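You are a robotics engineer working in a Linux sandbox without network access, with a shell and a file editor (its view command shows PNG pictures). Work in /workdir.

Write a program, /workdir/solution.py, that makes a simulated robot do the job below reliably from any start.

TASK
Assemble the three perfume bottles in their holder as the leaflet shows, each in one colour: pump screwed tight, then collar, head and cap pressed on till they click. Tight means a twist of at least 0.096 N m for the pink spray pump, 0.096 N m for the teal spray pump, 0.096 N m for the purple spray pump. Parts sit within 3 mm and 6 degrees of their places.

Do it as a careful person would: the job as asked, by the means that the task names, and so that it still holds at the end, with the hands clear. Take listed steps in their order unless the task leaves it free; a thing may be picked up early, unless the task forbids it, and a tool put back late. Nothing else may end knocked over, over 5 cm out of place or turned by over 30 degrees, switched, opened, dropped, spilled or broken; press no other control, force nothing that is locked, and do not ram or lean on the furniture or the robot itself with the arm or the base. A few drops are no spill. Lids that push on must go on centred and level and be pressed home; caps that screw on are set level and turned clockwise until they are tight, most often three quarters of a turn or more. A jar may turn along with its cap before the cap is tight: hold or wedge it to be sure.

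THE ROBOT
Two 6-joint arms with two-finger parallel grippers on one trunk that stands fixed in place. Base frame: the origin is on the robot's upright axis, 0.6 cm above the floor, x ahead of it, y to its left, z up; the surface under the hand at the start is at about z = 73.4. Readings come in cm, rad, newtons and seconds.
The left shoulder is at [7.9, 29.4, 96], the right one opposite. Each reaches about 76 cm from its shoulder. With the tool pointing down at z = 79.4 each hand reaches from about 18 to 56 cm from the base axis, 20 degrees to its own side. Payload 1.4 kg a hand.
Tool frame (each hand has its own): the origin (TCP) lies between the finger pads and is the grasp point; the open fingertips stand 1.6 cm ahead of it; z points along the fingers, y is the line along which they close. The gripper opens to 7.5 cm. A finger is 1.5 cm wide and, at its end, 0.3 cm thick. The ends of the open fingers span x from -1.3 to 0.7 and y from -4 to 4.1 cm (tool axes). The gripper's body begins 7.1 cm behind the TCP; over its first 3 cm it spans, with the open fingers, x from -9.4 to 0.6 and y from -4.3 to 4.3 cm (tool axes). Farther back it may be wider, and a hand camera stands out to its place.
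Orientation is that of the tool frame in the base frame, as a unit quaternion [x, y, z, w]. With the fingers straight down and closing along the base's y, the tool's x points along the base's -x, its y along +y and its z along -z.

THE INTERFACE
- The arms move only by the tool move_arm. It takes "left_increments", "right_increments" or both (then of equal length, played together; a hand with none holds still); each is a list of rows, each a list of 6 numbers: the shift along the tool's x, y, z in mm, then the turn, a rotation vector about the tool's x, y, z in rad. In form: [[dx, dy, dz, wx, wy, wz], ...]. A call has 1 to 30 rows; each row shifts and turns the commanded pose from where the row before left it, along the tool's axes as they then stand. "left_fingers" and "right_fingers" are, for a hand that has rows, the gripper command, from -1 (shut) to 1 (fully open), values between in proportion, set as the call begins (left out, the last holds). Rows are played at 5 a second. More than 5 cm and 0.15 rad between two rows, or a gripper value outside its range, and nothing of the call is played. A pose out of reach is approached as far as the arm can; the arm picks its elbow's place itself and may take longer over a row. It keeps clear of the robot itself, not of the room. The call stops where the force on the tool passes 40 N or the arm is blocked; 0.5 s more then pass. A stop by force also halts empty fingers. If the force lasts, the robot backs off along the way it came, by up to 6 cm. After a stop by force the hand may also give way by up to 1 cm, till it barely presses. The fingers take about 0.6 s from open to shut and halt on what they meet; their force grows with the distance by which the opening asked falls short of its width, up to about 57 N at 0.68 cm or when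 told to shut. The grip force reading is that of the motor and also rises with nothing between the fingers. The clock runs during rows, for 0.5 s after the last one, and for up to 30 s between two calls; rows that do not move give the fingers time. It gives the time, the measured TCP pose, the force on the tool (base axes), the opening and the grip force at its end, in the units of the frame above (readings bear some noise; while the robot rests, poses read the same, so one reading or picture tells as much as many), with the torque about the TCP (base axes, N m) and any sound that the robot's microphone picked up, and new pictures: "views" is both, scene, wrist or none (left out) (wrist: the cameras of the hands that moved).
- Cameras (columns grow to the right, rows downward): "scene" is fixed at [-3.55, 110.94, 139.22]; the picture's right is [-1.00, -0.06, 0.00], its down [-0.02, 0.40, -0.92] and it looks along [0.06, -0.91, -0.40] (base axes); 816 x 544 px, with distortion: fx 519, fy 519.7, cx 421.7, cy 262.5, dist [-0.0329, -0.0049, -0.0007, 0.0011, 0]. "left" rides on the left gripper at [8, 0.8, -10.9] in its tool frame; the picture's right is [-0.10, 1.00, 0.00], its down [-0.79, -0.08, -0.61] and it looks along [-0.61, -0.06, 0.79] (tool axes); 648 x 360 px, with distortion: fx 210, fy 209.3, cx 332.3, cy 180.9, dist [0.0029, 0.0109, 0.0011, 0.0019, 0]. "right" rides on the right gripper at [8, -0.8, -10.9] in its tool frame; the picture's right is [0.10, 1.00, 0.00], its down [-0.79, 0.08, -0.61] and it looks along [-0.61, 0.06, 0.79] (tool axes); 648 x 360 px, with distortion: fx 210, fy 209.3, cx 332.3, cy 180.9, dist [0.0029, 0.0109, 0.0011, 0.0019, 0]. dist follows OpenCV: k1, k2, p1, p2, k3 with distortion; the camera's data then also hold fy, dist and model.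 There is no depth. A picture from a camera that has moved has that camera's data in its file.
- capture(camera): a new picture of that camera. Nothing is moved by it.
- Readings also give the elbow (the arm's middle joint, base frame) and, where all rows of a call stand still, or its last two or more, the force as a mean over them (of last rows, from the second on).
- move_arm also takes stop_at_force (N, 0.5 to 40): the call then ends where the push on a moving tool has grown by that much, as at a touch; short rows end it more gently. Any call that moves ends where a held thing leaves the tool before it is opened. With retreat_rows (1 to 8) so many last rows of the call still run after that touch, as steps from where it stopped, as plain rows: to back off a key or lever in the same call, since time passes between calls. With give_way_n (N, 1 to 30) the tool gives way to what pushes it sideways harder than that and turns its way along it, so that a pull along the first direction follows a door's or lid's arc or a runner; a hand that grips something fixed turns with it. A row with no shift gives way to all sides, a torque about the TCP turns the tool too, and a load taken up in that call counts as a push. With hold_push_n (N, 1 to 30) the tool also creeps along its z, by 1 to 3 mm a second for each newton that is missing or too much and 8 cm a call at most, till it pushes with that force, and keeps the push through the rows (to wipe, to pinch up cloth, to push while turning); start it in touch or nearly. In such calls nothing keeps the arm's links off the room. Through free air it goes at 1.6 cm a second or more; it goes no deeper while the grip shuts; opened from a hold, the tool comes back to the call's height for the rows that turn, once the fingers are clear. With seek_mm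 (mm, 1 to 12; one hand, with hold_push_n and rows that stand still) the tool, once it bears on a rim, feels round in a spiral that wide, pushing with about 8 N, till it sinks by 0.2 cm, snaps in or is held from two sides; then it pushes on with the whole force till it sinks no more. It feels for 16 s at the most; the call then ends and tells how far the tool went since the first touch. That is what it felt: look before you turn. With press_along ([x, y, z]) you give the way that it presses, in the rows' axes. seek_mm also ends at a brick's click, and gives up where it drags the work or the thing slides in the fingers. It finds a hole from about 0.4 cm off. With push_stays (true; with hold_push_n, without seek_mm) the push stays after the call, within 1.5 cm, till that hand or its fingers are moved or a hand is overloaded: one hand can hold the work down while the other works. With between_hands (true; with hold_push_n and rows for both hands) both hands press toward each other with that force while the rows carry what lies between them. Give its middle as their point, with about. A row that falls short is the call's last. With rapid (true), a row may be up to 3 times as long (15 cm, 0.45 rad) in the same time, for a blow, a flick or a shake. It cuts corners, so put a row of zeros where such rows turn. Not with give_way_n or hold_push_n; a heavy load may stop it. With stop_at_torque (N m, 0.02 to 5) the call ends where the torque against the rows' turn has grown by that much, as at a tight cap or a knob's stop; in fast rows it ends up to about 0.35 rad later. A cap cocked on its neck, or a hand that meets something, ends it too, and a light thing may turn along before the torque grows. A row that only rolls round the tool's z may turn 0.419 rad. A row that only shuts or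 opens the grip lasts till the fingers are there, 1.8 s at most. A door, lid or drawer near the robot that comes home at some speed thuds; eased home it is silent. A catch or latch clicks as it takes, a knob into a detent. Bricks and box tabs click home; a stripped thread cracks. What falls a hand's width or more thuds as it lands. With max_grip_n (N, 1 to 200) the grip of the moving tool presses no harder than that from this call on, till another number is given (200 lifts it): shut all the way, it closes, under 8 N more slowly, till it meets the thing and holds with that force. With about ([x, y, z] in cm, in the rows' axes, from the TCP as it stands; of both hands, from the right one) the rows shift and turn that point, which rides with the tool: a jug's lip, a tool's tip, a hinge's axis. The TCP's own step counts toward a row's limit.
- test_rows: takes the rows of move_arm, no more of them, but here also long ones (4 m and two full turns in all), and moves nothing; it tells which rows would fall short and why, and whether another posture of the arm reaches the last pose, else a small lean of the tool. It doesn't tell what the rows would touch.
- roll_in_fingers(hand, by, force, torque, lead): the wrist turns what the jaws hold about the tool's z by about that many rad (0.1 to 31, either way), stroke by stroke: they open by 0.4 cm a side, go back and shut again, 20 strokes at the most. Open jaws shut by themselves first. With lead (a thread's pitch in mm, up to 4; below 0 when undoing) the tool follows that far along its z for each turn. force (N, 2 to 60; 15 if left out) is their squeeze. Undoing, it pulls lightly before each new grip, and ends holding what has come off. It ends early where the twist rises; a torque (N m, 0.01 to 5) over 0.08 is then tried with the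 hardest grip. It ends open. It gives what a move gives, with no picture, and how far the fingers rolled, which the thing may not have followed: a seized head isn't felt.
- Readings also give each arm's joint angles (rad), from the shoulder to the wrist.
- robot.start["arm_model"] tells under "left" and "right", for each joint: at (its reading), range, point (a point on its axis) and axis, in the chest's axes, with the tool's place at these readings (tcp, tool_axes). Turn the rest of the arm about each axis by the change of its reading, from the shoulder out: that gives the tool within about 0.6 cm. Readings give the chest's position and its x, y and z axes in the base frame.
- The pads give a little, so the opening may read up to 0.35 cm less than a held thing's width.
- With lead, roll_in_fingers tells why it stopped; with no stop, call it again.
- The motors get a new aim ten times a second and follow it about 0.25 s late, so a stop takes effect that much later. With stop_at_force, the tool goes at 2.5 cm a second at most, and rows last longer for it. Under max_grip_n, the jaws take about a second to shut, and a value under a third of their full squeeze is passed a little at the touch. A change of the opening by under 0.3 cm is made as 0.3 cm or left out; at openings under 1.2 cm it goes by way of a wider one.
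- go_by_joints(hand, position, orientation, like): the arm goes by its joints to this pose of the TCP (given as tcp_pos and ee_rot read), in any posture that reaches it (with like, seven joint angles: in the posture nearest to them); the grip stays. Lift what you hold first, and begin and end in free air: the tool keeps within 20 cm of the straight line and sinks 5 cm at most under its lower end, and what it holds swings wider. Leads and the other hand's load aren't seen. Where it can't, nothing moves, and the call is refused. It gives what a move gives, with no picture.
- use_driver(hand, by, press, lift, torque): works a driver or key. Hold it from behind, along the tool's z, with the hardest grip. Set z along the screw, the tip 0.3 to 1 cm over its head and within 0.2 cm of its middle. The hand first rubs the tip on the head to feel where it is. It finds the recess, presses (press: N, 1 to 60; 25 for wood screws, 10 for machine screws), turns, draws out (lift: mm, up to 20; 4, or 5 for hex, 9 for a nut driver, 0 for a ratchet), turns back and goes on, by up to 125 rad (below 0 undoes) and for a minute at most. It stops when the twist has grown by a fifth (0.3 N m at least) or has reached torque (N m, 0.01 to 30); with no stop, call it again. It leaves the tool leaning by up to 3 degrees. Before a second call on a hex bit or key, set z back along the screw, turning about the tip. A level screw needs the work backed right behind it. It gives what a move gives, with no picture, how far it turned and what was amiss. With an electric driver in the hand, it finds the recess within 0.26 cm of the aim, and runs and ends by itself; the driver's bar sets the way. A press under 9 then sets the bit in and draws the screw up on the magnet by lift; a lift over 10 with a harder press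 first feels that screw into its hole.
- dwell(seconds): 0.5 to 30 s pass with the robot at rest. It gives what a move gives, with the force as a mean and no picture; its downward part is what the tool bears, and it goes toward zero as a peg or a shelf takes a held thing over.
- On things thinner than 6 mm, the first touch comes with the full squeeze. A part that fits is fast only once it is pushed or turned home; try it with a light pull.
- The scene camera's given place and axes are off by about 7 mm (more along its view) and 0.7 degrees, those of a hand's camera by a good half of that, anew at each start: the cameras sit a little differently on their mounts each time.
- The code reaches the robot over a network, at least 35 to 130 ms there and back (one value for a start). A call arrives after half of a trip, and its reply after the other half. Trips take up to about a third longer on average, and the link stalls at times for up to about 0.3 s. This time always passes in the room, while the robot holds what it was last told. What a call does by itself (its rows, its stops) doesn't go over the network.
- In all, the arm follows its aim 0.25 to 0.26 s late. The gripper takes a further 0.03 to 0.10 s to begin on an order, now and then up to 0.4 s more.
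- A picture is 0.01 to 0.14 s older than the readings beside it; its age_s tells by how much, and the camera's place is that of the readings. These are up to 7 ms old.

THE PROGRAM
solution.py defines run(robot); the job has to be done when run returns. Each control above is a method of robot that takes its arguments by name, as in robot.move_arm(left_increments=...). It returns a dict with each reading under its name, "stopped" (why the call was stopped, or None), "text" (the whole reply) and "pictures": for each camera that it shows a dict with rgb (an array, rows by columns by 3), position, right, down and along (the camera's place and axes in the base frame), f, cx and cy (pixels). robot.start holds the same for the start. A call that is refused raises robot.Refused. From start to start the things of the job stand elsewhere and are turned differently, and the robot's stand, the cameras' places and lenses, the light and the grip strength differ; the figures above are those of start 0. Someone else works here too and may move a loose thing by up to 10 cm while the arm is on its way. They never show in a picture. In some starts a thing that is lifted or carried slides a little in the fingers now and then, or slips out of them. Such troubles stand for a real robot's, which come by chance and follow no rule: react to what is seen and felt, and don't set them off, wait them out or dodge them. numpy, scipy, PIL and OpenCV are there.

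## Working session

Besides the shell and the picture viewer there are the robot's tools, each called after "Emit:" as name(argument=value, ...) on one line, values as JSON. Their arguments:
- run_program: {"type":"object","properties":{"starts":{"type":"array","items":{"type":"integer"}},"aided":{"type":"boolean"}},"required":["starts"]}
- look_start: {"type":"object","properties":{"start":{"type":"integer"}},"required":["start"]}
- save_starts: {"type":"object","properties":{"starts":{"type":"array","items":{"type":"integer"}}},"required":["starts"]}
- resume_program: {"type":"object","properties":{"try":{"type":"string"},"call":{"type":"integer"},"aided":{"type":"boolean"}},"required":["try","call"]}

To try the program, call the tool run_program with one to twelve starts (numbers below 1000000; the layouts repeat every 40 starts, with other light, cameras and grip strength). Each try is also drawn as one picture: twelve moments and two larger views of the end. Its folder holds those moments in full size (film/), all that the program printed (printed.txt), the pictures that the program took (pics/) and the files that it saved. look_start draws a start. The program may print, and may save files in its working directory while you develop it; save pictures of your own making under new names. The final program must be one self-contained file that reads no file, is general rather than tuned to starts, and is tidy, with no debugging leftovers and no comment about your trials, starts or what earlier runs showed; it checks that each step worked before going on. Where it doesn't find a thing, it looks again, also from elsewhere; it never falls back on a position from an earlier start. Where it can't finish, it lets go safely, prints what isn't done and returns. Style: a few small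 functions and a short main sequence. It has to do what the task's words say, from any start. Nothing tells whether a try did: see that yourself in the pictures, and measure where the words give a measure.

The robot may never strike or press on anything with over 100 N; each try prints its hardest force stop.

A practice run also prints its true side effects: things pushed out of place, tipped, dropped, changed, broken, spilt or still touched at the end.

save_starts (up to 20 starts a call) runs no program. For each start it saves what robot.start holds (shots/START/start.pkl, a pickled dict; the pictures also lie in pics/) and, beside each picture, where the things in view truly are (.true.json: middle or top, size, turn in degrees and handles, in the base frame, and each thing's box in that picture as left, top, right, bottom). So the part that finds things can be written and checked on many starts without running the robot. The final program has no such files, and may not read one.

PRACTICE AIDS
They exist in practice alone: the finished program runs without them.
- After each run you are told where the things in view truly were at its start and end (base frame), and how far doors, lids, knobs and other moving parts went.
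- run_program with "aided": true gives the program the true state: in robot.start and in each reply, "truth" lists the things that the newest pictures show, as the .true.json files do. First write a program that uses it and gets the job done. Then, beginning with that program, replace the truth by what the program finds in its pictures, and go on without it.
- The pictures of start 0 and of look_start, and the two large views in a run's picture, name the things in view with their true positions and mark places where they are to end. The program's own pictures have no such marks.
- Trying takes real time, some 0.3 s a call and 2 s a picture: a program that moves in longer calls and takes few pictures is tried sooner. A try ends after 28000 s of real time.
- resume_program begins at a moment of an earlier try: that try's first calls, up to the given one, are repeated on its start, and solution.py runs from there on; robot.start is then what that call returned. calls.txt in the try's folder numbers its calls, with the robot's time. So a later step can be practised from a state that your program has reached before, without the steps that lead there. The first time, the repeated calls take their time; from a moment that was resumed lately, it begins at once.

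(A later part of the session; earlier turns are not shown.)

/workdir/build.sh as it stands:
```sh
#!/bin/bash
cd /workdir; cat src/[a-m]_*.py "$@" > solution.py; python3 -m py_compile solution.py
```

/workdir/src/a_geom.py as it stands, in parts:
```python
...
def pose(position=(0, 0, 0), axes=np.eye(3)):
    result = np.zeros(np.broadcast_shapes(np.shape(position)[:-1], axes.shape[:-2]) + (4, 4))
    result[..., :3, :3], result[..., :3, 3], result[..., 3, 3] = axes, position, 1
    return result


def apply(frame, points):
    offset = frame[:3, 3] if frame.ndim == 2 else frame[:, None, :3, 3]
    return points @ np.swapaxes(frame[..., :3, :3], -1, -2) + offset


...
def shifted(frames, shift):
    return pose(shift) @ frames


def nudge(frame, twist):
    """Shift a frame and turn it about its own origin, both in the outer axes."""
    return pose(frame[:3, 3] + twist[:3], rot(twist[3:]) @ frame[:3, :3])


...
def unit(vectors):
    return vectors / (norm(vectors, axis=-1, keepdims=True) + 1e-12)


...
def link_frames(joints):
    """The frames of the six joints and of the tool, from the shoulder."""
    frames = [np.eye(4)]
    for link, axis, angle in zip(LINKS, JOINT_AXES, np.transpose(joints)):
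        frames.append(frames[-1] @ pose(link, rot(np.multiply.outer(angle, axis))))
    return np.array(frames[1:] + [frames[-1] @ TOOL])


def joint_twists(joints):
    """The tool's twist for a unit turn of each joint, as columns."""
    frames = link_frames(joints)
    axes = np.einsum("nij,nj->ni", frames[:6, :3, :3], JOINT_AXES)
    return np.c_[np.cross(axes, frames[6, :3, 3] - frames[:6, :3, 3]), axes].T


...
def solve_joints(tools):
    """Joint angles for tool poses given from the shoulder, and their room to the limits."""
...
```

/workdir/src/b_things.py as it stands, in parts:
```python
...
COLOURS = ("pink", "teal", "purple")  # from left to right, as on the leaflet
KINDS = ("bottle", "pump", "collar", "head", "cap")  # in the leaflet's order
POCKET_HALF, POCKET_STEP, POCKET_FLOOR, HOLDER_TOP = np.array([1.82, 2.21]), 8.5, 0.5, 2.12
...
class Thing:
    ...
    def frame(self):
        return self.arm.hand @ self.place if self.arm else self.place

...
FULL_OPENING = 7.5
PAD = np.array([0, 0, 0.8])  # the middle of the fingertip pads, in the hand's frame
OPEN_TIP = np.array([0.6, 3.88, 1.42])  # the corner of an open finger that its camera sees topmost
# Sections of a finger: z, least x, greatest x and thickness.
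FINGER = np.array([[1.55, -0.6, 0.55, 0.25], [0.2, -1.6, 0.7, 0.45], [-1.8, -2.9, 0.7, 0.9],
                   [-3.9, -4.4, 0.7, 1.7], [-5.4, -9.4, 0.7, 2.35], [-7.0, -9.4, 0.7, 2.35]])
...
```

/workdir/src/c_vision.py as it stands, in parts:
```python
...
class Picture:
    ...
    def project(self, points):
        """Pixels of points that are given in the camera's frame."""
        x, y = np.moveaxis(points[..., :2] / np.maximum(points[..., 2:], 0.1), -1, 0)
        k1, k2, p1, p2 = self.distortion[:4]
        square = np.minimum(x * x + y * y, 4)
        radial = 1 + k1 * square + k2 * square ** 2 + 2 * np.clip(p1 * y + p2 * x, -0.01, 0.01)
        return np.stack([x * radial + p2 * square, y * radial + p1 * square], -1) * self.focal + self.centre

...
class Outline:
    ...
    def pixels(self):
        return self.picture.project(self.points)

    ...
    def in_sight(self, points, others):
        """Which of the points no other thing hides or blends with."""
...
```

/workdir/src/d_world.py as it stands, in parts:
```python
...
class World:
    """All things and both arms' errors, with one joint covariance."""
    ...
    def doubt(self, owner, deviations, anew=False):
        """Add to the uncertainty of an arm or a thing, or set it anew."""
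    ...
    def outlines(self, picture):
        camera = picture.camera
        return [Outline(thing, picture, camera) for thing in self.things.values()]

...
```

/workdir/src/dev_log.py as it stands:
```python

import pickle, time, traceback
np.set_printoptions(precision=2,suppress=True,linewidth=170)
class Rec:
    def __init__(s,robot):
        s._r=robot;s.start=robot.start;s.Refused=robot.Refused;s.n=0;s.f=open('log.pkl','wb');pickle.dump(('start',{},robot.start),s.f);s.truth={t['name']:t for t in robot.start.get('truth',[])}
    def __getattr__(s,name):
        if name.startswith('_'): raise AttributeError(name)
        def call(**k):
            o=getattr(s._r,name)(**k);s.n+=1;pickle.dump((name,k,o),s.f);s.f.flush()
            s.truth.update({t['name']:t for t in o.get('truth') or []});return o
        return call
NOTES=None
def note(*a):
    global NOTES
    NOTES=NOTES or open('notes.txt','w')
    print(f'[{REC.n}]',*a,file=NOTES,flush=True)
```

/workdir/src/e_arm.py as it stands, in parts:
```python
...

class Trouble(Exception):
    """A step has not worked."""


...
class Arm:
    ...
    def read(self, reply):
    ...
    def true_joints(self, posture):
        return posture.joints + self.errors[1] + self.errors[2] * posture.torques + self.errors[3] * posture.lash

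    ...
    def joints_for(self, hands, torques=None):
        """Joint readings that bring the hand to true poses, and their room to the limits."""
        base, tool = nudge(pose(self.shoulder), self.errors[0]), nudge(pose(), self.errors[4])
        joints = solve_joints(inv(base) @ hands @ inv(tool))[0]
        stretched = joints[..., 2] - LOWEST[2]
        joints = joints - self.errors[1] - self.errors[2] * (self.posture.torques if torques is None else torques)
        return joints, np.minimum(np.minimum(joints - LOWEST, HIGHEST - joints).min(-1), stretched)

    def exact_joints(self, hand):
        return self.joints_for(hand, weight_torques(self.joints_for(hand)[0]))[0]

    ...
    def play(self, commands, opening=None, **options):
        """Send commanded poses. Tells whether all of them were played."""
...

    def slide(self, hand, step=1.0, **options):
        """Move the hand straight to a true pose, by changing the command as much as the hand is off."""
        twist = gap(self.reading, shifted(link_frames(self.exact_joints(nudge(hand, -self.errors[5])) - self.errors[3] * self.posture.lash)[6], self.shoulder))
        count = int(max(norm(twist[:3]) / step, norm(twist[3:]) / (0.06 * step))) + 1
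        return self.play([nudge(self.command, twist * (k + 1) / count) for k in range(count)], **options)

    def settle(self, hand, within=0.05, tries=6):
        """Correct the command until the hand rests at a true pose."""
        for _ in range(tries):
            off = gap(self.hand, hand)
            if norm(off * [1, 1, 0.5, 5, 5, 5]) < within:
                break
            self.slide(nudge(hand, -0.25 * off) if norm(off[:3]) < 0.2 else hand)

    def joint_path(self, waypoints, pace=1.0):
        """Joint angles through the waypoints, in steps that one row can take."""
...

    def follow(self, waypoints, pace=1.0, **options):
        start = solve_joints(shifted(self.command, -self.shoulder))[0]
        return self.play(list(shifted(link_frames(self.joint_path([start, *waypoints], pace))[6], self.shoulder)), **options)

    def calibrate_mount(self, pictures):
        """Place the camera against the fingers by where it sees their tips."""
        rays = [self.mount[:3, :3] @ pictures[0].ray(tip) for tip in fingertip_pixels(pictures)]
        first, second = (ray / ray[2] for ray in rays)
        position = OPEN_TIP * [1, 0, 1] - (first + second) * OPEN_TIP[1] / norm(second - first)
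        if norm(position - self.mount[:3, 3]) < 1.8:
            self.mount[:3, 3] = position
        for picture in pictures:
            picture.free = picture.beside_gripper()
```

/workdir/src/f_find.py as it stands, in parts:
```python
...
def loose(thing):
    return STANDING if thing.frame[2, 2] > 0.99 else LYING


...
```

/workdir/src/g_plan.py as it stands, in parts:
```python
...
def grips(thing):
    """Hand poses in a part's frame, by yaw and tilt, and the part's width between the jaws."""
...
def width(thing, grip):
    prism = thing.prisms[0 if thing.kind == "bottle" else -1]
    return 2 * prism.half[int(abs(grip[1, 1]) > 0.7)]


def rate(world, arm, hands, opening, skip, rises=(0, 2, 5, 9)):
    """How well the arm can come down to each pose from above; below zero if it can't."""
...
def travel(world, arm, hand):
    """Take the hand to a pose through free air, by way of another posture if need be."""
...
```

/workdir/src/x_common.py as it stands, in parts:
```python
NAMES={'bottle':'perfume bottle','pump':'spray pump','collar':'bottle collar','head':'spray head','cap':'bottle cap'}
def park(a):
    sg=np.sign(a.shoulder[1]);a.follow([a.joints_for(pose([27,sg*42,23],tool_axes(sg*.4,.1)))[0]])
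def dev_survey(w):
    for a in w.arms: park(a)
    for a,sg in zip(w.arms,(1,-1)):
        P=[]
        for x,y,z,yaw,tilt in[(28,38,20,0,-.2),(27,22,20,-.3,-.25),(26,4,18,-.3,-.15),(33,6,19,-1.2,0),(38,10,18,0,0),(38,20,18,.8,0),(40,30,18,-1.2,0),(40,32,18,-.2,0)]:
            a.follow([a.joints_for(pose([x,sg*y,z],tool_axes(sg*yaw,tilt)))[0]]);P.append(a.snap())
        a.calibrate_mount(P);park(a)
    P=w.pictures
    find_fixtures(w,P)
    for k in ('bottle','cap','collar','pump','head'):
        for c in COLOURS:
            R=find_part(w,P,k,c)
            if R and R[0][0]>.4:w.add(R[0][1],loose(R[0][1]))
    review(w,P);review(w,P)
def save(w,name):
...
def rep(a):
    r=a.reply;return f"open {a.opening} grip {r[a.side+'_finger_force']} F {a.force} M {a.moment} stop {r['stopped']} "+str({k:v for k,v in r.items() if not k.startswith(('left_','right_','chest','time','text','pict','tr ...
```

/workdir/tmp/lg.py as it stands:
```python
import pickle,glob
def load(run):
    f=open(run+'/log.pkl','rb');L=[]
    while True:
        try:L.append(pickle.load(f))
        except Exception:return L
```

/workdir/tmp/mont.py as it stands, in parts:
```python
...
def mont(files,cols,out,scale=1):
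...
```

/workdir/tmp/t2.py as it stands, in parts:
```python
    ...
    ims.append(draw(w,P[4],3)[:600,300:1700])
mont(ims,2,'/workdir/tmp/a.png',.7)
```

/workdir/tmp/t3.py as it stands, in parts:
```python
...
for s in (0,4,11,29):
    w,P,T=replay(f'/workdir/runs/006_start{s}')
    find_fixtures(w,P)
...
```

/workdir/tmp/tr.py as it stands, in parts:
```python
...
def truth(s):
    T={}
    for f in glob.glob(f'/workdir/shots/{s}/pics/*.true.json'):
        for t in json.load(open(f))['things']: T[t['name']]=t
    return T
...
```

```bash
cd /workdir && export OMP_NUM_THREADS=1 && python3 - <<'E'
p='src/b_things.py';s=open(p).read()
s=s.replace('[[1.55, -0.6, 0.55, 0.25]','[[1.63, -0.6, 0.55, 0.25]').replace('PAD = np.array([0, 0, 0.8])','PAD = np.array([0, 0, 0.9])')
open(p,'w').write(s)
p='src/e_arm.py';s=open(p).read()
s=s.replace('''

class Trouble''','''STIFFNESS = np.array([80, 80, 80, 10, 10, 10])  # N m per rad


class Trouble''',1)
a=s.index('    def slide');b=s.index('    def settle')
s=s[:a]+'''    def aim(self):
        """The joint angles that are commanded now."""
        return solve_joints(shifted(self.command, -self.shoulder))[0]

    def change_to(self, hand):
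        """The change of the joint angles that takes the hand to a true pose."""
        return self.exact_joints(hand) - self.exact_joints(self.hand)

    def drive(self, path, **options):
        return self.play(list(shifted(link_frames(np.array(path))[6], self.shoulder)), **options)

    def slide(self, hand, step=1.0, **options):
        """Move the hand straight to a true pose, by changing the command as much as the hand is off."""
        twist, aim = gap(self.hand, hand), self.aim()
        count = int(max(norm(twist[:3]) / step, norm(twist[3:]) / (0.05 * step))) + 1
        return self.drive([aim + self.change_to(nudge(self.hand, twist * (k + 1) / count)) for k in range(count)],
                          **options)

    def strain(self, force):
        """The change of the command that makes the blocked hand push down with a force."""
        return joint_twists(self.true_joints(self.posture))[2] * -force / 100 / STIFFNESS

'''+s[b:]
a=s.index('    def follow');b=s.index('    def calibrate_mount')
s=s[:a]+'''    def follow(self, waypoints, pace=1.0, **options):
        return self.drive(self.joint_path([self.aim(), *waypoints], pace), **options)

'''+s[b:]
open(p,'w').write(s)
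E
cat > src/x_exp2.py <<'E'
SEAT={'bottle':0,'pump':5.25,'collar':5.2,'head':7.1,'cap':5.55}
def target(w,t):
    if t.kind=='bottle':
        return w.things['pale','holder'].frame@pose([0,POCKET_STEP*(1-COLOURS.index(t.colour)),POCKET_FLOOR],rot(Z*np.pi/2))
    return w.things[t.colour,'bottle'].frame@pose(Z*SEAT[t.kind])
def level(t):
    ax=t.frame[:3,2]
    if abs(ax[2])<.9:
        y=unit(np.cross(Z,ax));t.place=pose(t.frame[:3,3],np.c_[np.cross(y,ax),y,ax])
def plan(w,t):
    level(t);G=grips(t);best=(-9,)
    own=[x for x in w.things.values() if x.colour==t.colour and norm(x.frame[:2,3]-target(w,t)[:2,3])<1]+[t]
    for a in w.arms:
      for par in ((0,1) if t.kind=='bottle' else (0,)):
        g=G[par::2] if t.kind=='bottle' else G
        op=width(t,g[0,0])+2*JAW_ROOM
        A=rate(w,a,t.frame@g,op,[t]);B=rate(w,a,target(w,t)@g,op,own)
        A[np.abs((t.frame@g)[...,2,1])>.1]=-1
        Q=[]
        for S,F in((A,t.frame),(B,target(w,t))):
            q=a.joints_for(F@g)[0];Q.append(np.where(S>0,S-.3*np.abs(q[...,4])-.1*np.abs(q[...,5])+1.5*(-(F@g)[...,2,2]),-9))
        tot=Q[0].max(0)+Q[1].max(0);k=tot.argmax()
        if tot[k]>best[0]:best=(tot[k],a,g[Q[0][:,k].argmax(),k],g[Q[1][:,k].argmax(),k],op,np.degrees(TILTS[k]))
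    return best
def look(a,t):
    r=a.look();note('look',{str(k):round(float(v),2) for k,v in r.items() if k.colour in(t.colour,'pale')})
def pick(w,a,t,g,op,force):
    h=t.frame@g
    travel(w,a,shifted(h,(TRAVEL_HEIGHT-h[2,3])*Z));a.look()
    a.slide(shifted(t.frame@g,6*Z),2.5,opening=op);w.doubt(str(t),loose(t)*.2);look(a,t)
    a.slide(shifted(t.frame@g,3*Z),1.5);a.look();a.settle(shifted(t.frame@g,2.5*Z),.2)
    a.slide(shifted(t.frame@g,.3*Z));look(a,t);a.settle(t.frame@g,.07);a.look();note('off',gap(a.hand,t.frame@g))
    a.play([a.command]*6,opening=0,max_grip_n=force);note('grip',rep(a))
    t.place=inv(a.hand)@t.frame;t.arm=a;a.held=t;note('inhand',gap(inv(g),t.place))
    w.doubt(str(t),[.05,.1,.04,.02,.02,.03],anew=True);look(a,t);note('inhand',gap(inv(g),t.place))
    a.slide(shifted(a.hand,(TRAVEL_HEIGHT-h[2,3])*Z),2);w.doubt(str(t),[.02,.02,.02,.01,.02,.01]);look(a,t);note('inhand',gap(inv(g),t.place),rep(a))
def run(robot):
    global REC
    REC=robot=Rec(robot)
    w=World(robot);dev_survey(w)
    for k in KINDS[:2]:
      for c in COLOURS:
        t=w.things[c,k];sc,a,g,g2,op,tilt=plan(w,t);note('PLAN',t,sc,a.side,tilt)
        if sc<0:continue
        for o in w.arms:
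            if o is not a and abs(o.hand[1,3])<40:park(o)
        pick(w,a,t,g,op,20)
        spin=g2@inv(g)
        goal=lambda z:shifted(target(w,t)@spin@inv(t.place),z*Z)
        travel(w,a,goal(TRAVEL_HEIGHT-goal(0)[2,3]));a.look()
        top={'bottle':2.1,'pump':5.8}[k]
        a.slide(goal(top+1.5),2);look(a,t);a.slide(goal(top));a.look();a.settle(goal(top));look(a,t);a.settle(goal(top-.2));note('off',gap(a.hand,goal(0)),'inhand',gap(inv(g),t.place))
        for z in {'bottle':[1.5,1.1,.7,.3,0,-.3,-.6],'pump':[4.5,3,2.4,1.8,1.3,.9,.6,.3,0,-.3]}[k]:
            a.slide(goal(z),.5);w.doubt(str(t),[.02,.02,.02,.01,.02,.01]);a.look();note(z,gap(target(w,t)@spin,t.frame),rep(a))
            if a.force[2]>5:break
        t.place=t.frame;t.arm=None;a.held=None;w.doubt(str(t),[.1,.1,.2,.02,.02,.03],anew=True)
        a.play([a.command]*3,opening=op);look(a,t);note('released',gap(target(w,t)@spin,t.frame),rep(a))
        a.slide(shifted(a.hand,4*Z),2);look(a,t)
        a.slide(shifted(a.hand,(TRAVEL_HEIGHT-a.hand[2,3])*Z),2);look(a,t);note('final',gap(target(w,t)@spin,t.frame),REC.truth[c+' '+NAMES[k]])
    save(w,'end')
E
./build.sh src/dev_log.py src/x_common.py src/x_exp2.py
```

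```text
(no output)
```

Emit:
run_program(starts=[2], aided=true)

```text
start 2: the program ran to its end; ended at 326 s after 248 calls; force stops 0; side effects: none; picture: runs/009_start2/film.png
truly, at the start (base frame, cm): pink perfume bottle middle [22.6, 12.3, 77.3], turned -91.0 degrees; teal perfume bottle middle [28.0, 37.2, 77.3], turned 146.0 degrees; purple perfume bottle middle [41.5, 36.4, 77.3], turned -109.0 degrees; pink spray pump middle [27.8, -4.5, 75.2], turned 5.0 degrees; pink bottle collar middle [19.5, -4.2, 75.0], turned 81.0 degrees; pink spray head middle [30.9, 29.3, 74.8], turned 42.0 degrees; pink bottle cap middle [39.2, 17.6, 76.0], turned -38.0 degrees; teal spray pump middle [24.1, -13.1, 75.2], turned -94.0 degrees; teal bottle collar middle [28.6, 6.4, 75.0], turned 91.0 degrees; teal spray head middle [22.4, 20.9, 74.8], turned -130.0 degrees; teal bottle cap middle [43.3, 7.0, 76.0], turned -157.0 degrees; purple spray pump middle [22.7, -26.8, 75.2], turned -49.0 degrees; purple bottle collar middle [43.0, -16.1, 75.0], turned 101.0 degrees; purple spray head middle [38.1, 25.5, 74.8], turned -20.0 degrees; purple bottle cap middle [43.0, 1.4, 76.0], turned -9.0 degrees; perfume bottles leaflet middle [62.0, -6.1, 87.4], turned -96.0 degrees
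truly, at the end (base frame, cm): pink perfume bottle middle [36.7, 9.4, 77.9], turned -93.0 degrees; teal perfume bottle middle [36.2, 0.8, 77.9], turned 87.0 degrees; purple perfume bottle middle [35.8, -7.6, 77.9], turned -93.0 degrees; pink spray pump middle [27.8, -4.5, 75.2], turned 5.0 degrees; pink spray head middle [30.9, 29.3, 74.8], turned 42.0 degrees; pink bottle cap middle [39.2, 17.6, 76.0], turned -38.0 degrees; teal spray pump middle [24.1, -13.1, 75.2], turned -94.0 degrees; teal bottle collar middle [28.6, 6.4, 75.0], turned 91.0 degrees; teal spray head middle [22.4, 20.9, 74.8], turned -130.0 degrees; teal bottle cap middle [43.3, 7.0, 76.0], turned -157.0 degrees; purple bottle collar middle [43.0, -16.1, 75.0], turned 101.0 degrees; purple spray head middle [38.1, 25.5, 74.8], turned -20.0 degrees; purple bottle cap middle [43.0, 1.4, 76.0], turned -9.0 degrees; pink gift box lid flap middle [35.4, 45.4, 74.3], turned to 0.0 degrees (shut 90.0, open 0.0); pink gift box right lid wing middle [26.1, 54.0, 74.3], turned to 0.0 degrees (shut 90.0, open 0.0); pink gift box lid middle [35.8, 53.8, 74.3], turned to -0.0 degrees (shut 90.0, open 0.0)
truly, parts that move: pink gift box lid flap turns from 90 (shut) to 0 (open) degrees: 0 at the start, 0 to 0 on the way, 0 at the end; pink gift box right lid wing turns from 90 (shut) to 0 (open) degrees: 0 at the start, 0 to 0 on the way, 0 at the end; pink gift box left lid wing turns from 90 (shut) to 0 (open) degrees: 0 at the start, 0 to 0 on the way, 0 at the end; pink gift box lid turns from 90 (shut) to 0 (open) degrees: -0 at the start, -0 to -0 on the way, -0 at the end
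```

```bash
cd /workdir && cat runs/009_start2/notes.txt | tr -s ' ' | grep -v '] look' | cut -c1-260
```

```text
[36] PLAN pink bottle 4.83742405829516 left 0.0
[48] off [ 0.07 0.07 0.06 -0. 0. 0. ]
[49] grip open 3.39 grip 16.1 F [-0.5 -0.8 0.3] M [0. 0. 0.03] stop None {"left joints allow a turn about the tool's z of": [0.175, -2.967]}
[49] inhand [-0.04 0.1 -0.11 -0. -0. -0. ]
[50] inhand [-0.13 0. -0.14 -0. -0.03 -0. ]
[52] inhand [-0.13 -0.01 -0.13 0. -0.03 -0. ] open 3.39 grip 16.4 F [-0.1 0.8 -2.5] M [-0.04 -0.02 0.04] stop None {"left joints allow a turn about the tool's z of": [1.396, -2.967]}
[71] off [ 0.13 -0.11 -1.83 -0. -0. -0. ] inhand [-0.14 -0. -0.13 0. -0.04 -0. ]
[73] 1.5 [ 0.06 -0.08 1.52 -0. -0.01 0.01] open 3.39 grip 17.2 F [ 0.8 0. -0.9] M [0.02 0.04 0.02] stop None {"left joints allow a turn about the tool's z of": [1.047, -3.142]}
[75] 1.1 [ 0.03 -0.08 1.2 -0.01 -0. 0. ] open 3.39 grip 16.5 F [ 0. 1.5 -0.6] M [0.02 0.03 0. ] stop None {"left joints allow a turn about the tool's z of": [1.047, -3.142]}
[77] 0.7 [-0.02 -0.03 0.9 0. -0. 0. ] open 3.39 grip 16.5 F [-0.6 0.5 -0.1] M [-0.02 0.06 0.02] stop None {"left joints allow a turn about the tool's z of": [1.047, -3.142]}
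[79] 0.3 [ 0. -0.05 0.23 0.01 0. -0. ] open 3.39 grip 16.5 F [-0.2 0.3 -0.9] M [-0.02 -0.02 0.02] stop None {"left joints allow a turn about the tool's z of": [1.047, -3.142]}
[81] 0 [ 0.04 -0.08 0.13 0. -0. -0.01] open 3.39 grip 16.3 F [ 1.1 -2. 1.9] M [-0.1 -0.01 -0.01] stop None {"left joints allow a turn about the tool's z of": [1.047, -3.142]}
[83] -0.3 [ 0.03 -0.08 0.12 0. 0. -0.01] open 3.39 grip 16.7 F [ 2.2 -2.7 4.7] M [-0.15 -0.02 -0.03] stop None {"left joints allow a turn about the tool's z of": [1.047, -3.142]}
[85] -0.6 [ 0.04 0.02 0.07 0. 0. -0. ] open 3.39 grip 16.6 F [ 0.3 -1.2 6.7] M [-0.2 0.01 -0.04] stop None {"left joints allow a turn about the tool's z of": [1.047, -3.142]}
[87] released [ 0.01 0.07 0.11 -0.01 -0.01 -0.01] open 4.49 grip 0.0 F [-1.2 0.5 0. ] M [-0.01 0. 0.01] stop None {"left joints allow a turn about the tool's z of": [1.047, -3.142]}
[91] final [ 0.02 0.06 0.07 0. -0.01 -0.01] {'name': 'pink perfume bottle', 'centre': [36.7, 9.4, 77.9], 'size': [4.2, 3.4, 6.2], 'yaw': -93.0, 'tilt': 0, 'foot_top_z': [74.8, 81.0]}
[91] PLAN teal bottle 4.825826548977867 left 6.000000000000001
[103] off [-0.03 0.03 -0.05 0. 0. -0. ]
[104] grip open 4.18 grip 15.8 F [ 1. 2.2 -0.1] M [-0.01 -0.09 -0.05] stop None {"left joints allow a turn about the tool's z of": [2.793, -1.396]}
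[104] inhand [-0.12 0.01 -0.04 0. 0. -0. ]
[105] inhand [-0.11 0. -0.05 -0. -0.01 -0. ]
[107] inhand [-0.11 -0. -0.06 0. -0.02 -0. ] open 4.18 grip 16.8 F [-1.8 -0.6 -3.1] M [ 0.02 -0.05 -0.03] stop None {"left joints allow a turn about the tool's z of": [2.793, -1.396]}
[124] off [-0.01 -0.02 -1.93 0. -0. -0. ] inhand [-0.09 -0.01 -0.07 0. -0.01 -0. ]
[126] 1.5 [-0.01 0.03 1.52 0. 0. -0. ] open 4.18 grip 16.0 F [-5.7 5.7 -0.4] M [-0.03 0.01 -0.04] stop None {"left joints allow a turn about the tool's z of": [2.793, -1.396]}
[128] 1.1 [ 0.09 -0.05 1.27 -0. 0. 0. ] open 4.18 grip 16.4 F [ 0.9 -0.4 -0.1] M [ 0.02 0.04 -0.03] stop None {"left joints allow a turn about the tool's z of": [2.793, -1.396]}
[130] 0.7 [ 0.09 -0.07 0.84 -0.01 0.01 0. ] open 4.18 grip 16.4 F [ 0.5 -0.3 -0.4] M [-0.02 0.05 -0.02] stop None {"left joints allow a turn about the tool's z of": [2.793, -1.396]}
[132] 0.3 [ 0.08 0.04 0.19 0. -0.01 -0. ] open 4.18 grip 16.6 F [-1.5 1.1 0.8] M [-0.02 0. -0.03] stop None {"left joints allow a turn about the tool's z of": [2.793, -1.396]}
[134] 0 [ 0.07 -0.05 0.06 0.01 -0.01 -0. ] open 4.18 grip 16.3 F [-4.6 5.2 1.6] M [-0.07 -0.04 0.01] stop None {"left joints allow a turn about the tool's z of": [2.793, -1.396]}
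[136] -0.3 [ 0.08 -0.05 0.05 -0. -0.01 0. ] open 4.18 grip 16.0 F [ 1.6 -0.5 2.7] M [ 0.1 -0.06 0.02] stop None {"left joints allow a turn about the tool's z of": [2.793, -1.396]}
[138] -0.6 [ 0.09 -0.05 0.04 0. -0.01 0. ] open 4.18 grip 17.1 F [-3. 2.3 4.1] M [ 0.15 -0.1 0.03] stop None {"left joints allow a turn about the tool's z of": [2.793, -1.396]}
[140] released [ 0.13 -0.01 0.06 0. -0.03 -0. ] open 5.28 grip 0.0 F [0.7 0.3 0.4] M [ 0. 0. -0.02] stop None {"left joints allow a turn about the tool's z of": [2.793, -1.396]}
[144] final [ 0.11 -0. 0.09 0. -0.03 -0. ] {'name': 'teal perfume bottle', 'centre': [36.2, 0.8, 77.9], 'size': [4.2, 3.4, 6.2], 'yaw': 87.0, 'tilt': 0, 'foot_top_z': [74.8, 81.0]}
[144] PLAN purple bottle 4.7334257547922585 left 12.000000000000002
[159] off [-0.01 0.01 -0.04 -0. -0. -0. ]
[160] grip open 4.18 grip 15.6 F [-5.9 -1.4 0.3] M [-0.01 -0.05 0.01] stop None {"left joints allow a turn about the tool's z of": [1.571, -2.618]}
[160] inhand [-0.07 -0.03 0.07 0. -0.01 -0. ]
[161] inhand [-0.08 -0.02 0.06 0. -0.04 -0. ]
[163] inhand [-0.08 -0.02 0.04 0. -0.04 -0. ] open 4.18 grip 16.6 F [-0.4 0.4 -1.4] M [ 0.04 -0.06 -0.01] stop None {"left joints allow a turn about the tool's z of": [1.571, -2.618]}
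[180] off [-0.02 0. -1.88 0. -0. 0. ] inhand [-0.05 -0.02 0.01 0. -0.04 -0. ]
[182] 1.5 [-0.01 -0.07 1.6 0. 0. -0. ] open 4.18 grip 15.8 F [ 4.2 -4.4 -1.1] M [ 0.04 0.04 -0.02] stop None {"left joints allow a turn about the tool's z of": [2.967, -1.222]}
[184] 1.1 [ 0.04 -0.06 1.36 0. 0. -0. ] open 4.18 grip 16.1 F [ 0.8 -0.9 0.8] M [0.02 0.02 0.03] stop None {"left joints allow a turn about the tool's z of": [2.967, -1.222]}
[186] 0.7 [ 0.03 -0.06 0.85 -0. 0.01 0. ] open 4.18 grip 16.1 F [-0.3 0.2 -0.6] M [0.01 0.01 0. ] stop None {"left joints allow a turn about the tool's z of": [2.967, -1.222]}
[188] 0.3 [ 0.03 0.04 0.15 -0. 0.01 0. ] open 4.18 grip 16.4 F [ 0.2 -1.5 -0.9] M [ 0. -0.01 0.04] stop None {"left joints allow a turn about the tool's z of": [2.967, -1.222]}
[190] 0 [ 0.04 0.05 0.1 -0. 0. 0. ] open 4.18 grip 16.0 F [ 1.1 -1.8 2.4] M [-0.01 -0.01 0. ] stop None {"left joints allow a turn about the tool's z of": [2.967, -1.222]}
[192] -0.3 [ 0.03 0.04 0.09 -0. 0. 0. ] open 4.18 grip 16.5 F [ 1.6 -3.6 3.6] M [ 0. -0.03 -0.07] stop None {"left joints allow a turn about the tool's z of": [2.967, -1.222]}
[194] -0.6 [ 0.04 0.04 0.08 -0. 0. 0. ] open 4.18 grip 16.7 F [ 2.3 -2. 6.3] M [-0.07 -0.03 0.02] stop None {"left joints allow a turn about the tool's z of": [2.967, -1.222]}
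[196] released [-0. -0.01 0.06 -0.01 -0.01 -0.01] open 5.28 grip 0.0 F [ 0.6 -0.8 0.3] M [ 0. -0.02 0. ] stop None {"left joints allow a turn about the tool's z of": [2.967, -1.222]}
[200] final [ 0.02 -0.01 0.06 -0.01 -0.02 -0. ] {'name': 'purple perfume bottle', 'centre': [35.8, -7.6, 77.9], 'size': [4.2, 3.4, 6.2], 'yaw': -93.0, 'tilt': 0, 'foot_top_z': [74.8, 81.0]}
[200] PLAN pink pump -6.5141955727604985 left 6.000000000000001
[200] PLAN teal pump -6.511360707089207 left 6.000000000000001
[200] PLAN purple pump 3.736070154510633 right 59.99999999999999
[217] off [-0.11 0.07 -0. -0.01 0.02 0. ]
[218] grip open 2.04 grip 16.0 F [ 4.1 -2.3 -0.1] M [-0.07 0.1 0.01] stop None {"right joints allow a turn about the tool's z of": [1.571, -2.793]}
[218] inhand [-0.15 -0.04 -0.12 0.02 -0. 0.01]
[219] inhand [-0.14 0.01 -0.12 0.02 -0. 0.01]
[221] inhand [-0.14 0.01 -0.12 0.02 -0. 0.01] open 2.04 grip 16.7 F [ 0.3 1. -0.4] M [ 0.02 -0.01 -0.04] stop None {"right joints allow a turn about the tool's z of": [1.571, -2.793]}
[236] off [-0.05 -0. -5.59 -0. 0. 0. ] inhand [-0.14 0.01 -0.12 0.02 -0. 0.01]
[238] 4.5 [ 0.62 0.34 5.51 0.02 -0.03 -0. ] open 2.04 grip 16.6 F [-1.2 -0.2 2.1] M [ 0.07 -0.06 -0.06] stop None {"right joints allow a turn about the tool's z of": [1.745, -2.269]}
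[240] 3 [ 1.07 0.31 4.37 0.05 -0.09 -0.02] open 2.04 grip 16.5 F [-1. -1.8 4.9] M [-0.07 -0.07 -0.02] stop None {"right joints allow a turn about the tool's z of": [1.745, -2.443]}
[242] 2.4 [ 1.47 0.65 4.34 0.04 -0.07 -0.02] open 2.05 grip 16.2 F [-2.2 -1.4 8.2] M [-0.17 0.01 -0.09] stop None {"right joints allow a turn about the tool's z of": [1.745, -2.443]}
[244] released [ 1.47 0.65 4.33 0.04 -0.07 -0.02] open 3.15 grip 0.0 F [ 0.3 -0.1 0. ] M [-0.01 -0.08 -0.02] stop None {"right joints allow a turn about the tool's z of": [1.745, -2.443]}
[248] final [ 1.48 0.65 4.33 0.04 -0.07 -0.02] {'name': 'purple spray pump', 'centre': [40.3, -9.3, 75.2], 'size': [2.1, 2.1, 6.7], 'yaw': 178.0, 'tilt': 89, 'foot_top_z': [73.6, 76.7]}
[248] saved end
```

```bash
cd /workdir && export OMP_NUM_THREADS=1 && cat >> src/dev_log.py <<'E'
OVER=None
_look=Arm.look
def _dev_look(self):
    global OVER
    r=_look(self);OVER=OVER or open('over.pkl','wb')
    p=self.world.pictures[-1];O=self.world.outlines(p);D=[]
    for o in O:
        if len(o.points):
            D.append((o.pixels.astype(np.float32),o.in_sight(o.points,O)))
            if o.thing.rods:
                q=p.project(apply(o.view,np.outer(np.arange(-4.27,2.5,.42),Z)));D.append((q,np.zeros(len(q),bool)))
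    pickle.dump((REC.n,D),OVER);OVER.flush();return r
Arm.look=_dev_look
E
sed -i 's/ "+str({k:v for k,v in r.items().*$/"+(" SOUND "+str(r.get("sound")) if r.get("sound") else "")/' src/x_common.py
cat > tmp/show.py <<'E'
import sys;sys.path[:0]=['/workdir/tmp']
from lg import *;from mont import *;import os
run=glob.glob('/workdir/runs/'+sys.argv[1]+'*')[0] if not os.path.isdir('/workdir/runs/'+sys.argv[1]) else '/workdir/runs/'+sys.argv[1]
mode=sys.argv[2];want=[int(x) for x in sys.argv[3:]]
O={}
try:
    f=open(run+'/over.pkl','rb')
    while 1:n,D=pickle.load(f);O[n]=D
except Exception:pass
f=open(run+'/log.pkl','rb');n=-1;ims=[]
while want:
    try:name,k,o=pickle.load(f);n+=1
    except Exception:break
    if n>=want[0] and o.get('pictures'):
        want.pop(0);p=list(o['pictures'].values())[-1]
        sc={'f':1,'z':3,'n':3,'m':2}[mode];im=cv2.resize(p['rgb'][...,::-1],None,fx=sc,fy=sc,interpolation=cv2.INTER_CUBIC)
        for P,V in O.get(n,[]) if mode!='n' else []:
            for q,v in zip(P,V):
                if abs(q).max()<2000: cv2.circle(im,tuple(np.round(((q+.5)*sc-.5)).astype(int).tolist()),1 if sc>1 else 0,(0,255,0) if v else (0,0,255),-1)
        if mode in'zn':im=im[80*3:260*3,225*3:441*3].copy()
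        if mode=='m':im=im[30*2:280*2,170*2:494*2].copy()
        cv2.putText(im,str(n),(5,20),0,.7,(0,255,255),2);ims.append(im)
mont(ims,min(3,len(ims)),'/workdir/tmp/a.png',.8 if mode!='f' else 1)
E
python3 tmp/show.py 009 z 217 219 221 234 238 240
```

```text
(no output)
```

View /workdir/tmp/a.png

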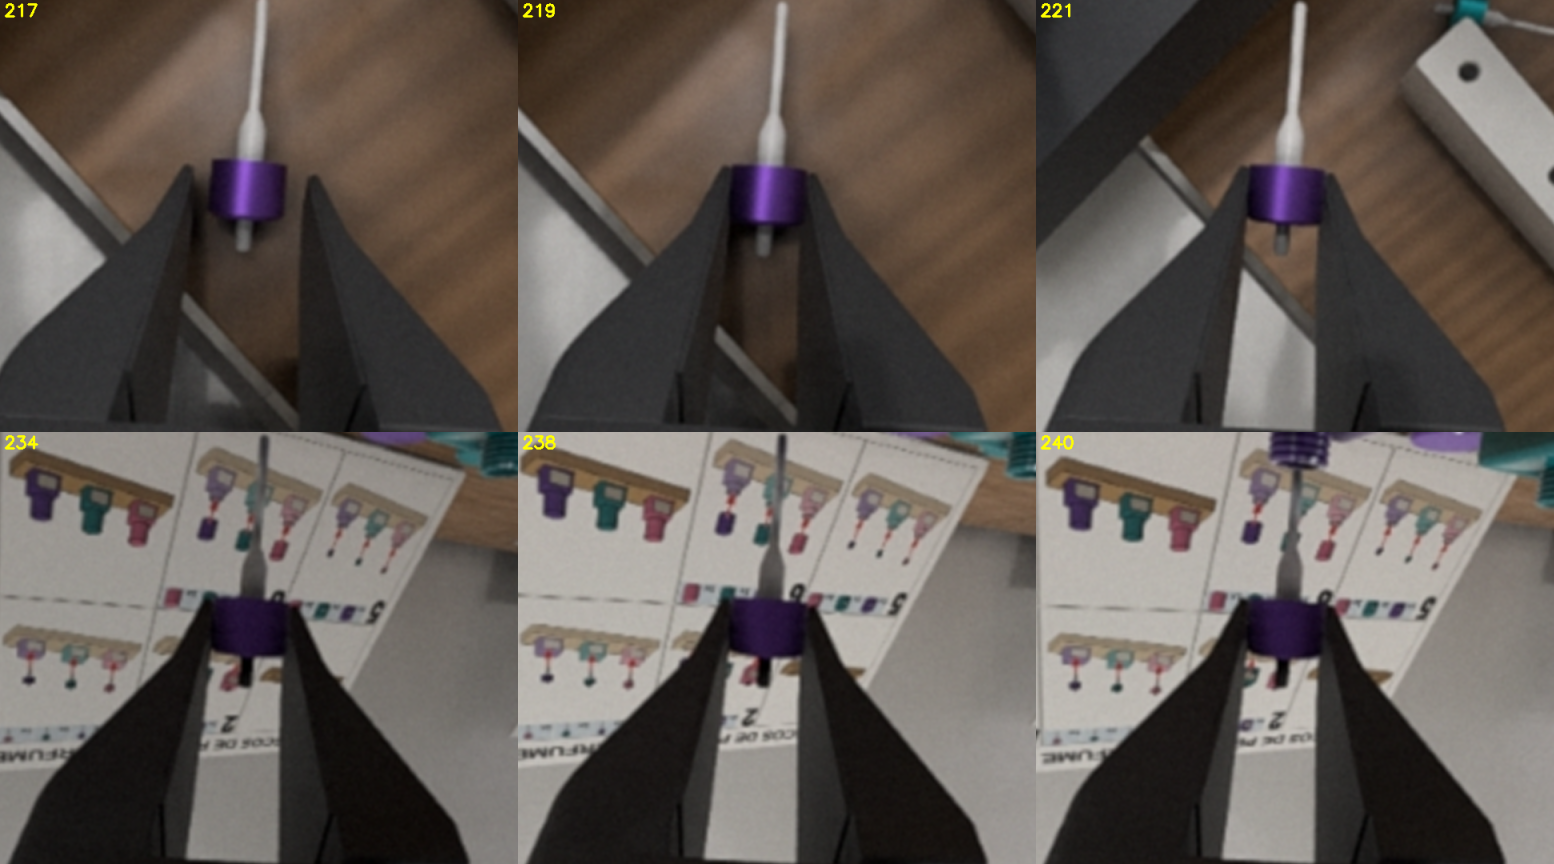

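```bash
cd /workdir && python3 tmp/show.py 009 m 224 227 234 238 240 242; grep '] look' runs/009_start2/notes.txt | tail -12; sed -n 222,243p runs/009_start2/calls.txt | cut -c1-150
```

```text
[196] look {'pale holder': 0.89, 'purple bottle': 0.98, 'purple cap': 1.0, 'purple collar': 1.0}
[198] look {'pale holder': 0.95, 'purple bottle': 1.0, 'purple cap': 0.98, 'purple collar': 1.0}
[200] look {'pale holder': 0.93, 'purple bottle': 0.84, 'purple cap': 0.75, 'purple collar': 0.96}
[205] look {'pale holder': 1.0, 'purple bottle': 0.54, 'purple collar': 0.85, 'purple pump': 1.0}
[210] look {'purple pump': 0.89}
[219] look {'purple pump': 0.31}
[221] look {'pale holder': 1.0, 'purple bottle': 0.82, 'purple cap': 1.0, 'purple collar': 1.0, 'purple pump': 0.1}
[225] look {'pale holder': 0.85, 'purple bottle': 0.95, 'purple cap': 0.98, 'purple pump': 0.0, 'purple head': 0.98}
[234] look {'pale holder': 0.87, 'purple bottle': 0.83, 'purple cap': 0.76, 'purple collar': 0.81, 'purple pump': 0.0, 'purple head': 0.95}
[244] look {'pale holder': 0.48, 'purple bottle': 0.41, 'purple cap': 1.0, 'purple collar': 1.0, 'purple pump': 0.0, 'purple head': 0.97}
[246] look {'pale holder': 0.76, 'purple bottle': 0.75, 'purple cap': 0.71, 'purple collar': 1.0, 'purple pump': 0.02, 'purple head': 0.94}
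[248] look {'pale holder': 0.88, 'purple bottle': 0.93, 'purple cap': 1.0, 'purple collar': 1.0, 'purple pump': 0.0, 'purple head': 0.97}
222 299.8 s move_arm
223 300.6 s move_arm
224 301.7 s move_arm
225 302.5 s move_arm
226 303.6 s move_arm
227 304.4 s move_arm
228 305.3 s move_arm
229 306.1 s move_arm
230 307.0 s move_arm
231 307.8 s move_arm
232 308.6 s move_arm
233 309.4 s move_arm
234 310.2 s move_arm
235 311.1 s move_arm
236 311.9 s move_arm
237 313.1 s move_arm
238 313.9 s move_arm
239 315.8 s move_arm
240 316.6 s move_arm
241 318.3 s move_arm
242 319.1 s move_arm
243 320.6 s move_arm
```

View /workdir/tmp/a.png

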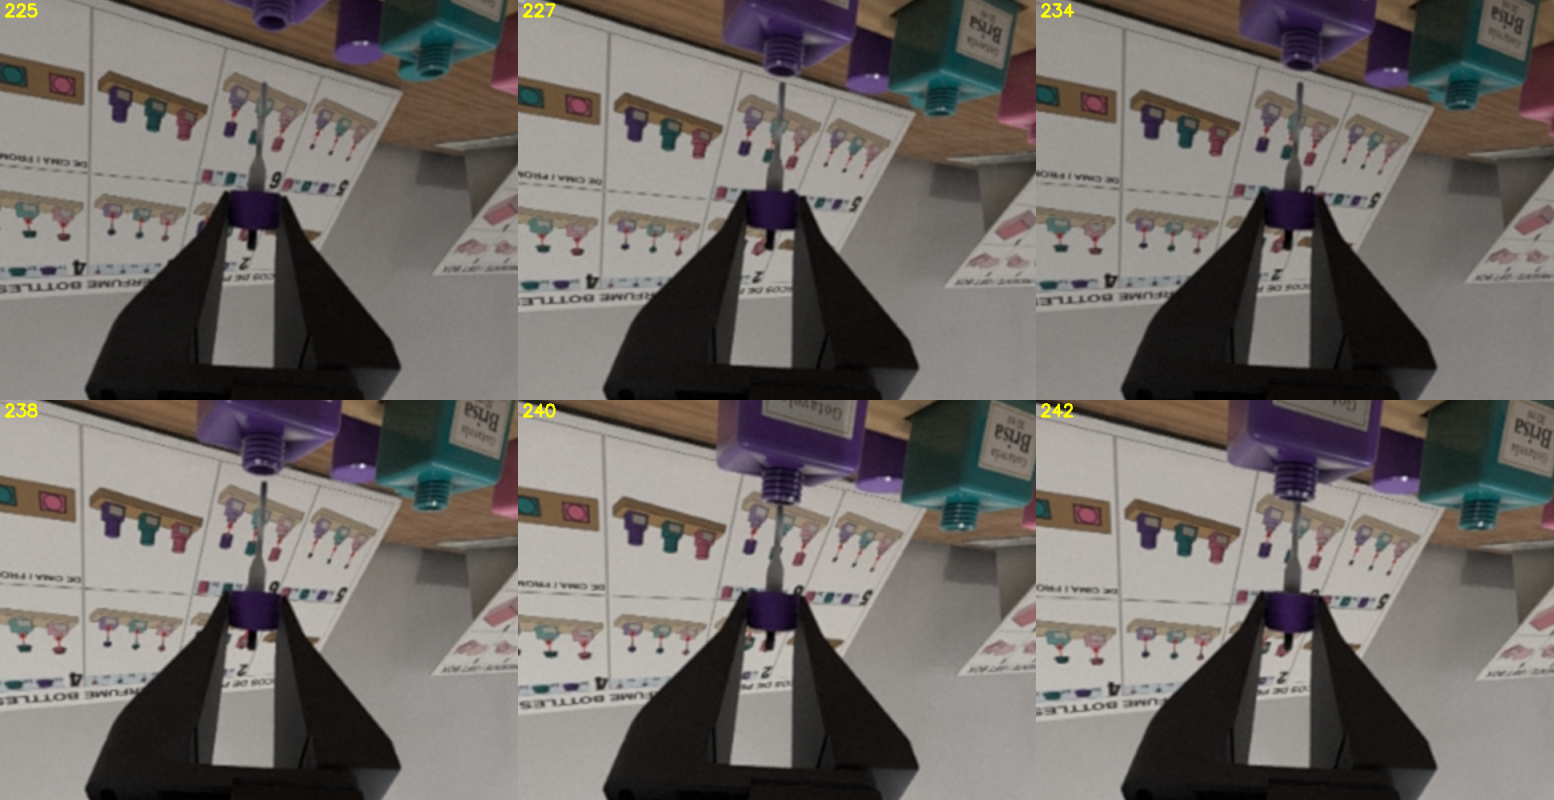

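```bash
cd /workdir/tmp && python3 - <<'E'
from rp import *
L=load('/workdir/runs/009_start2')
for n in list(range(223,243)):
    nm,k,o=L[n];print(n,o['right_tcp_pos'],o['right_joint angles'],o['right_ft_force'],np.sum(k['right_increments'],0))
print(L[237][2]['text'])
print([ (j['range']) for j in L[0][2]['arm_model']['right']['joints']] if 'joints' in L[0][2]['arm_model']['right'] else L[0][2]['arm_model']['right'])
E
```

```text
223 [35.28, -7.23, 91.86] [0.806, -0.127, 0.0, 2.541, -0.279, 1.967, 0.257] [1.3, 1.6, 0.4] [ 0.  0.  0. -0.  0.  0.]
224 [35.03, -7.36, 88.99] [0.81, -0.044, 0.0, 2.625, -0.457, 1.967, 0.251] [-2.2, -3.2, 2.4] [27.87 -0.1  11.95 -0.   -0.   -0.01]
225 [35.03, -7.38, 88.98] [0.81, -0.044, 0.0, 2.625, -0.456, 1.967, 0.25] [0.2, -0.4, 0.8] [ 0.  0.  0.  0. -0. -0.]
226 [34.87, -7.19, 87.3] [0.824, 0.026, 0.0, 2.642, -0.527, 1.981, 0.248] [0.3, -1.2, 2.0] [14.68  1.08  7.82  0.    0.01 -0.01]
227 [34.87, -7.2, 87.3] [0.822, 0.026, 0.0, 2.642, -0.527, 1.981, 0.248] [0.0, -0.1, 0.8] [ 0.  0. -0. -0. -0. -0.]
228 [34.87, -7.3, 87.3] [0.82, 0.026, 0.0, 2.656, -0.555, 1.981, 0.246] [0.1, 0.5, 1.9] [-0.39 -1.03  0.05 -0.   -0.    0.01]
229 [34.8, -7.5, 87.06] [0.815, 0.026, 0.0, 2.655, -0.541, 1.972, 0.248] [-0.1, 0.5, -0.7] [-0.63 -0.89  0.45  0.    0.    0.  ]
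230 [35.1, -7.36, 87.32] [0.81, 0.026, 0.0, 2.644, -0.538, 1.97, 0.246] [-0.7, 0.5, -1.1] [-3.61  0.09  0.71 -0.   -0.01  0.01]
231 [35.06, -7.36, 87.32] [0.812, 0.024, 0.0, 2.644, -0.534, 1.97, 0.246] [-0.1, 0.3, -1.2] [ 0.21 -0.13 -0.62 -0.   -0.    0.  ]
232 [35.04, -7.32, 87.41] [0.812, 0.023, 0.0, 2.644, -0.536, 1.97, 0.246] [2.3, 2.1, -0.4] [ 0.05 -0.07 -0.43 -0.   -0.    0.  ]
233 [35.1, -7.24, 87.48] [0.812, 0.023, 0.0, 2.644, -0.539, 1.97, 0.246] [0.7, -0.5, -2.5] [ 0.57  0.02 -0.25 -0.   -0.    0.  ]
234 [35.12, -7.26, 87.47] [0.812, 0.024, 0.0, 2.644, -0.539, 1.97, 0.246] [1.8, 0.8, -1.1] [ 0. -0.  0. -0. -0. -0.]
235 [35.02, -7.35, 87.4] [0.812, 0.024, 0.0, 2.655, -0.555, 1.97, 0.246] [0.5, 0.1, 0.8] [ 3.47 -0.9   0.23  0.    0.   -0.  ]
236 [35.03, -7.37, 87.14] [0.813, 0.035, 0.0, 2.655, -0.562, 1.972, 0.246] [-0.5, -0.3, 0.2] [ 2.24 -0.4   0.99  0.    0.01 -0.  ]
237 [35.57, -7.17, 87.05] [0.808, 0.07, 0.0, 2.665, -0.642, 1.976, 0.241] [-0.3, -0.8, 2.2] [ 9.71  0.03  4.8  -0.    0.   -0.  ]
238 [35.54, -7.11, 87.02] [0.808, 0.07, 0.0, 2.665, -0.642, 1.972, 0.241] [-1.2, -0.2, 2.1] [ 0. -0. -0.  0. -0.  0.]
239 [35.78, -7.05, 85.84] [0.813, 0.145, 0.0, 2.686, -0.757, 1.993, 0.243] [-1.0, -0.4, 4.5] [24.89 -1.27  6.07  0.    0.04 -0.01]
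240 [35.78, -7.04, 85.84] [0.813, 0.145, 0.0, 2.686, -0.757, 1.991, 0.243] [-1.0, -1.8, 4.9] [-0. -0. -0. -0. -0. -0.]
241 [36.22, -6.72, 85.75] [0.801, 0.154, 0.0, 2.653, -0.717, 1.972, 0.248] [-1.7, -0.8, 9.5] [21.54  0.37  0.28 -0.01  0.11 -0.02]
242 [36.22, -6.71, 85.75] [0.801, 0.154, 0.0, 2.653, -0.717, 1.972, 0.248] [-2.2, -1.4, 8.2] [ 0. -0.  0. -0. -0.  0.]
time: 313.1
left_tcp_pos: [27.48, 42.2, 96.83]
left_ee_rot: [-0.199, 0.979, 0.012, 0.048]
left_ft_force: [1.1, -0.8, 0.5]
left_moment: [0.02, 0.05, 0.02]
left_gripper_width: 5.28
left_finger_force: 0.0
left_joint angles: [-0.504, -0.021, 0.0, 1.88, 1.183, 1.564, -0.101]
left_elbow: [7.3, 30.68, 122.41]
right_tcp_pos: [35.57, -7.17, 87.05]
right_ee_rot: [-0.14, 0.842, 0.095, 0.512]
right_ft_force: [-0.3, -0.8, 2.2]
right_moment: [-0.05, 0.02, -0.03]
right_gripper_width: 2.05
right_finger_force: 16.1
right_joint angles: [0.808, 0.07, 0.0, 2.665, -0.642, 1.976, 0.241]
right_elbow: [8.61, -27.22, 122.3]
right joints allow a turn about the tool's z of: [1.745, -2.269]
chest position: [-0.0, -0.0, 96.0]
chest axes: [[1.0, 0.0, 0.0], [0.0, 1.0, 0.0], [0.0, 0.0, 1.0]]
{'at': [0.76253, 0.28274, 0.0, 1.57289, 1.28683, 1.57167, 0.75974], 'range': [[-2.58309, 3.01942], [-1.53589, 2.05949], [0.0, 0.0], [0.03491, 3.05433], [-1.53589, 1.53589], [0.03491, 3.10669], [-2.05949, 2.05949]], 'point': [[6.0, -30.0, -4.09], [7.44, -28.62, 0.0], [7.44, -28.62, 0.0], [12.77, -23.53, 25.35], [30.99, -6.12, 24.23], [33.84, -3.4, 16.83], [30.99, -6.13, 13.3]], 'axis': [[0.0, 0.0, 1.0], [-0.6908, 0.723, 0.0], [0.0, 0.0, 0.0], [-0.6908, 0.723, 0.0], [-0.6908, 0.723, 0.0], [-0.723, -0.6908, 0.0007], [0.0001, -0.0012, -1.0]], 'slides': [False, False, False, False, False, False, False], 'tcp': [26.59, -6.16, 0.2], 'tool_axes': [[-1.0, -0.0028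, -0.0001], [-0.0028, 1.0, -0.0012], [0.0001, -0.0012, -1.0]]}
```

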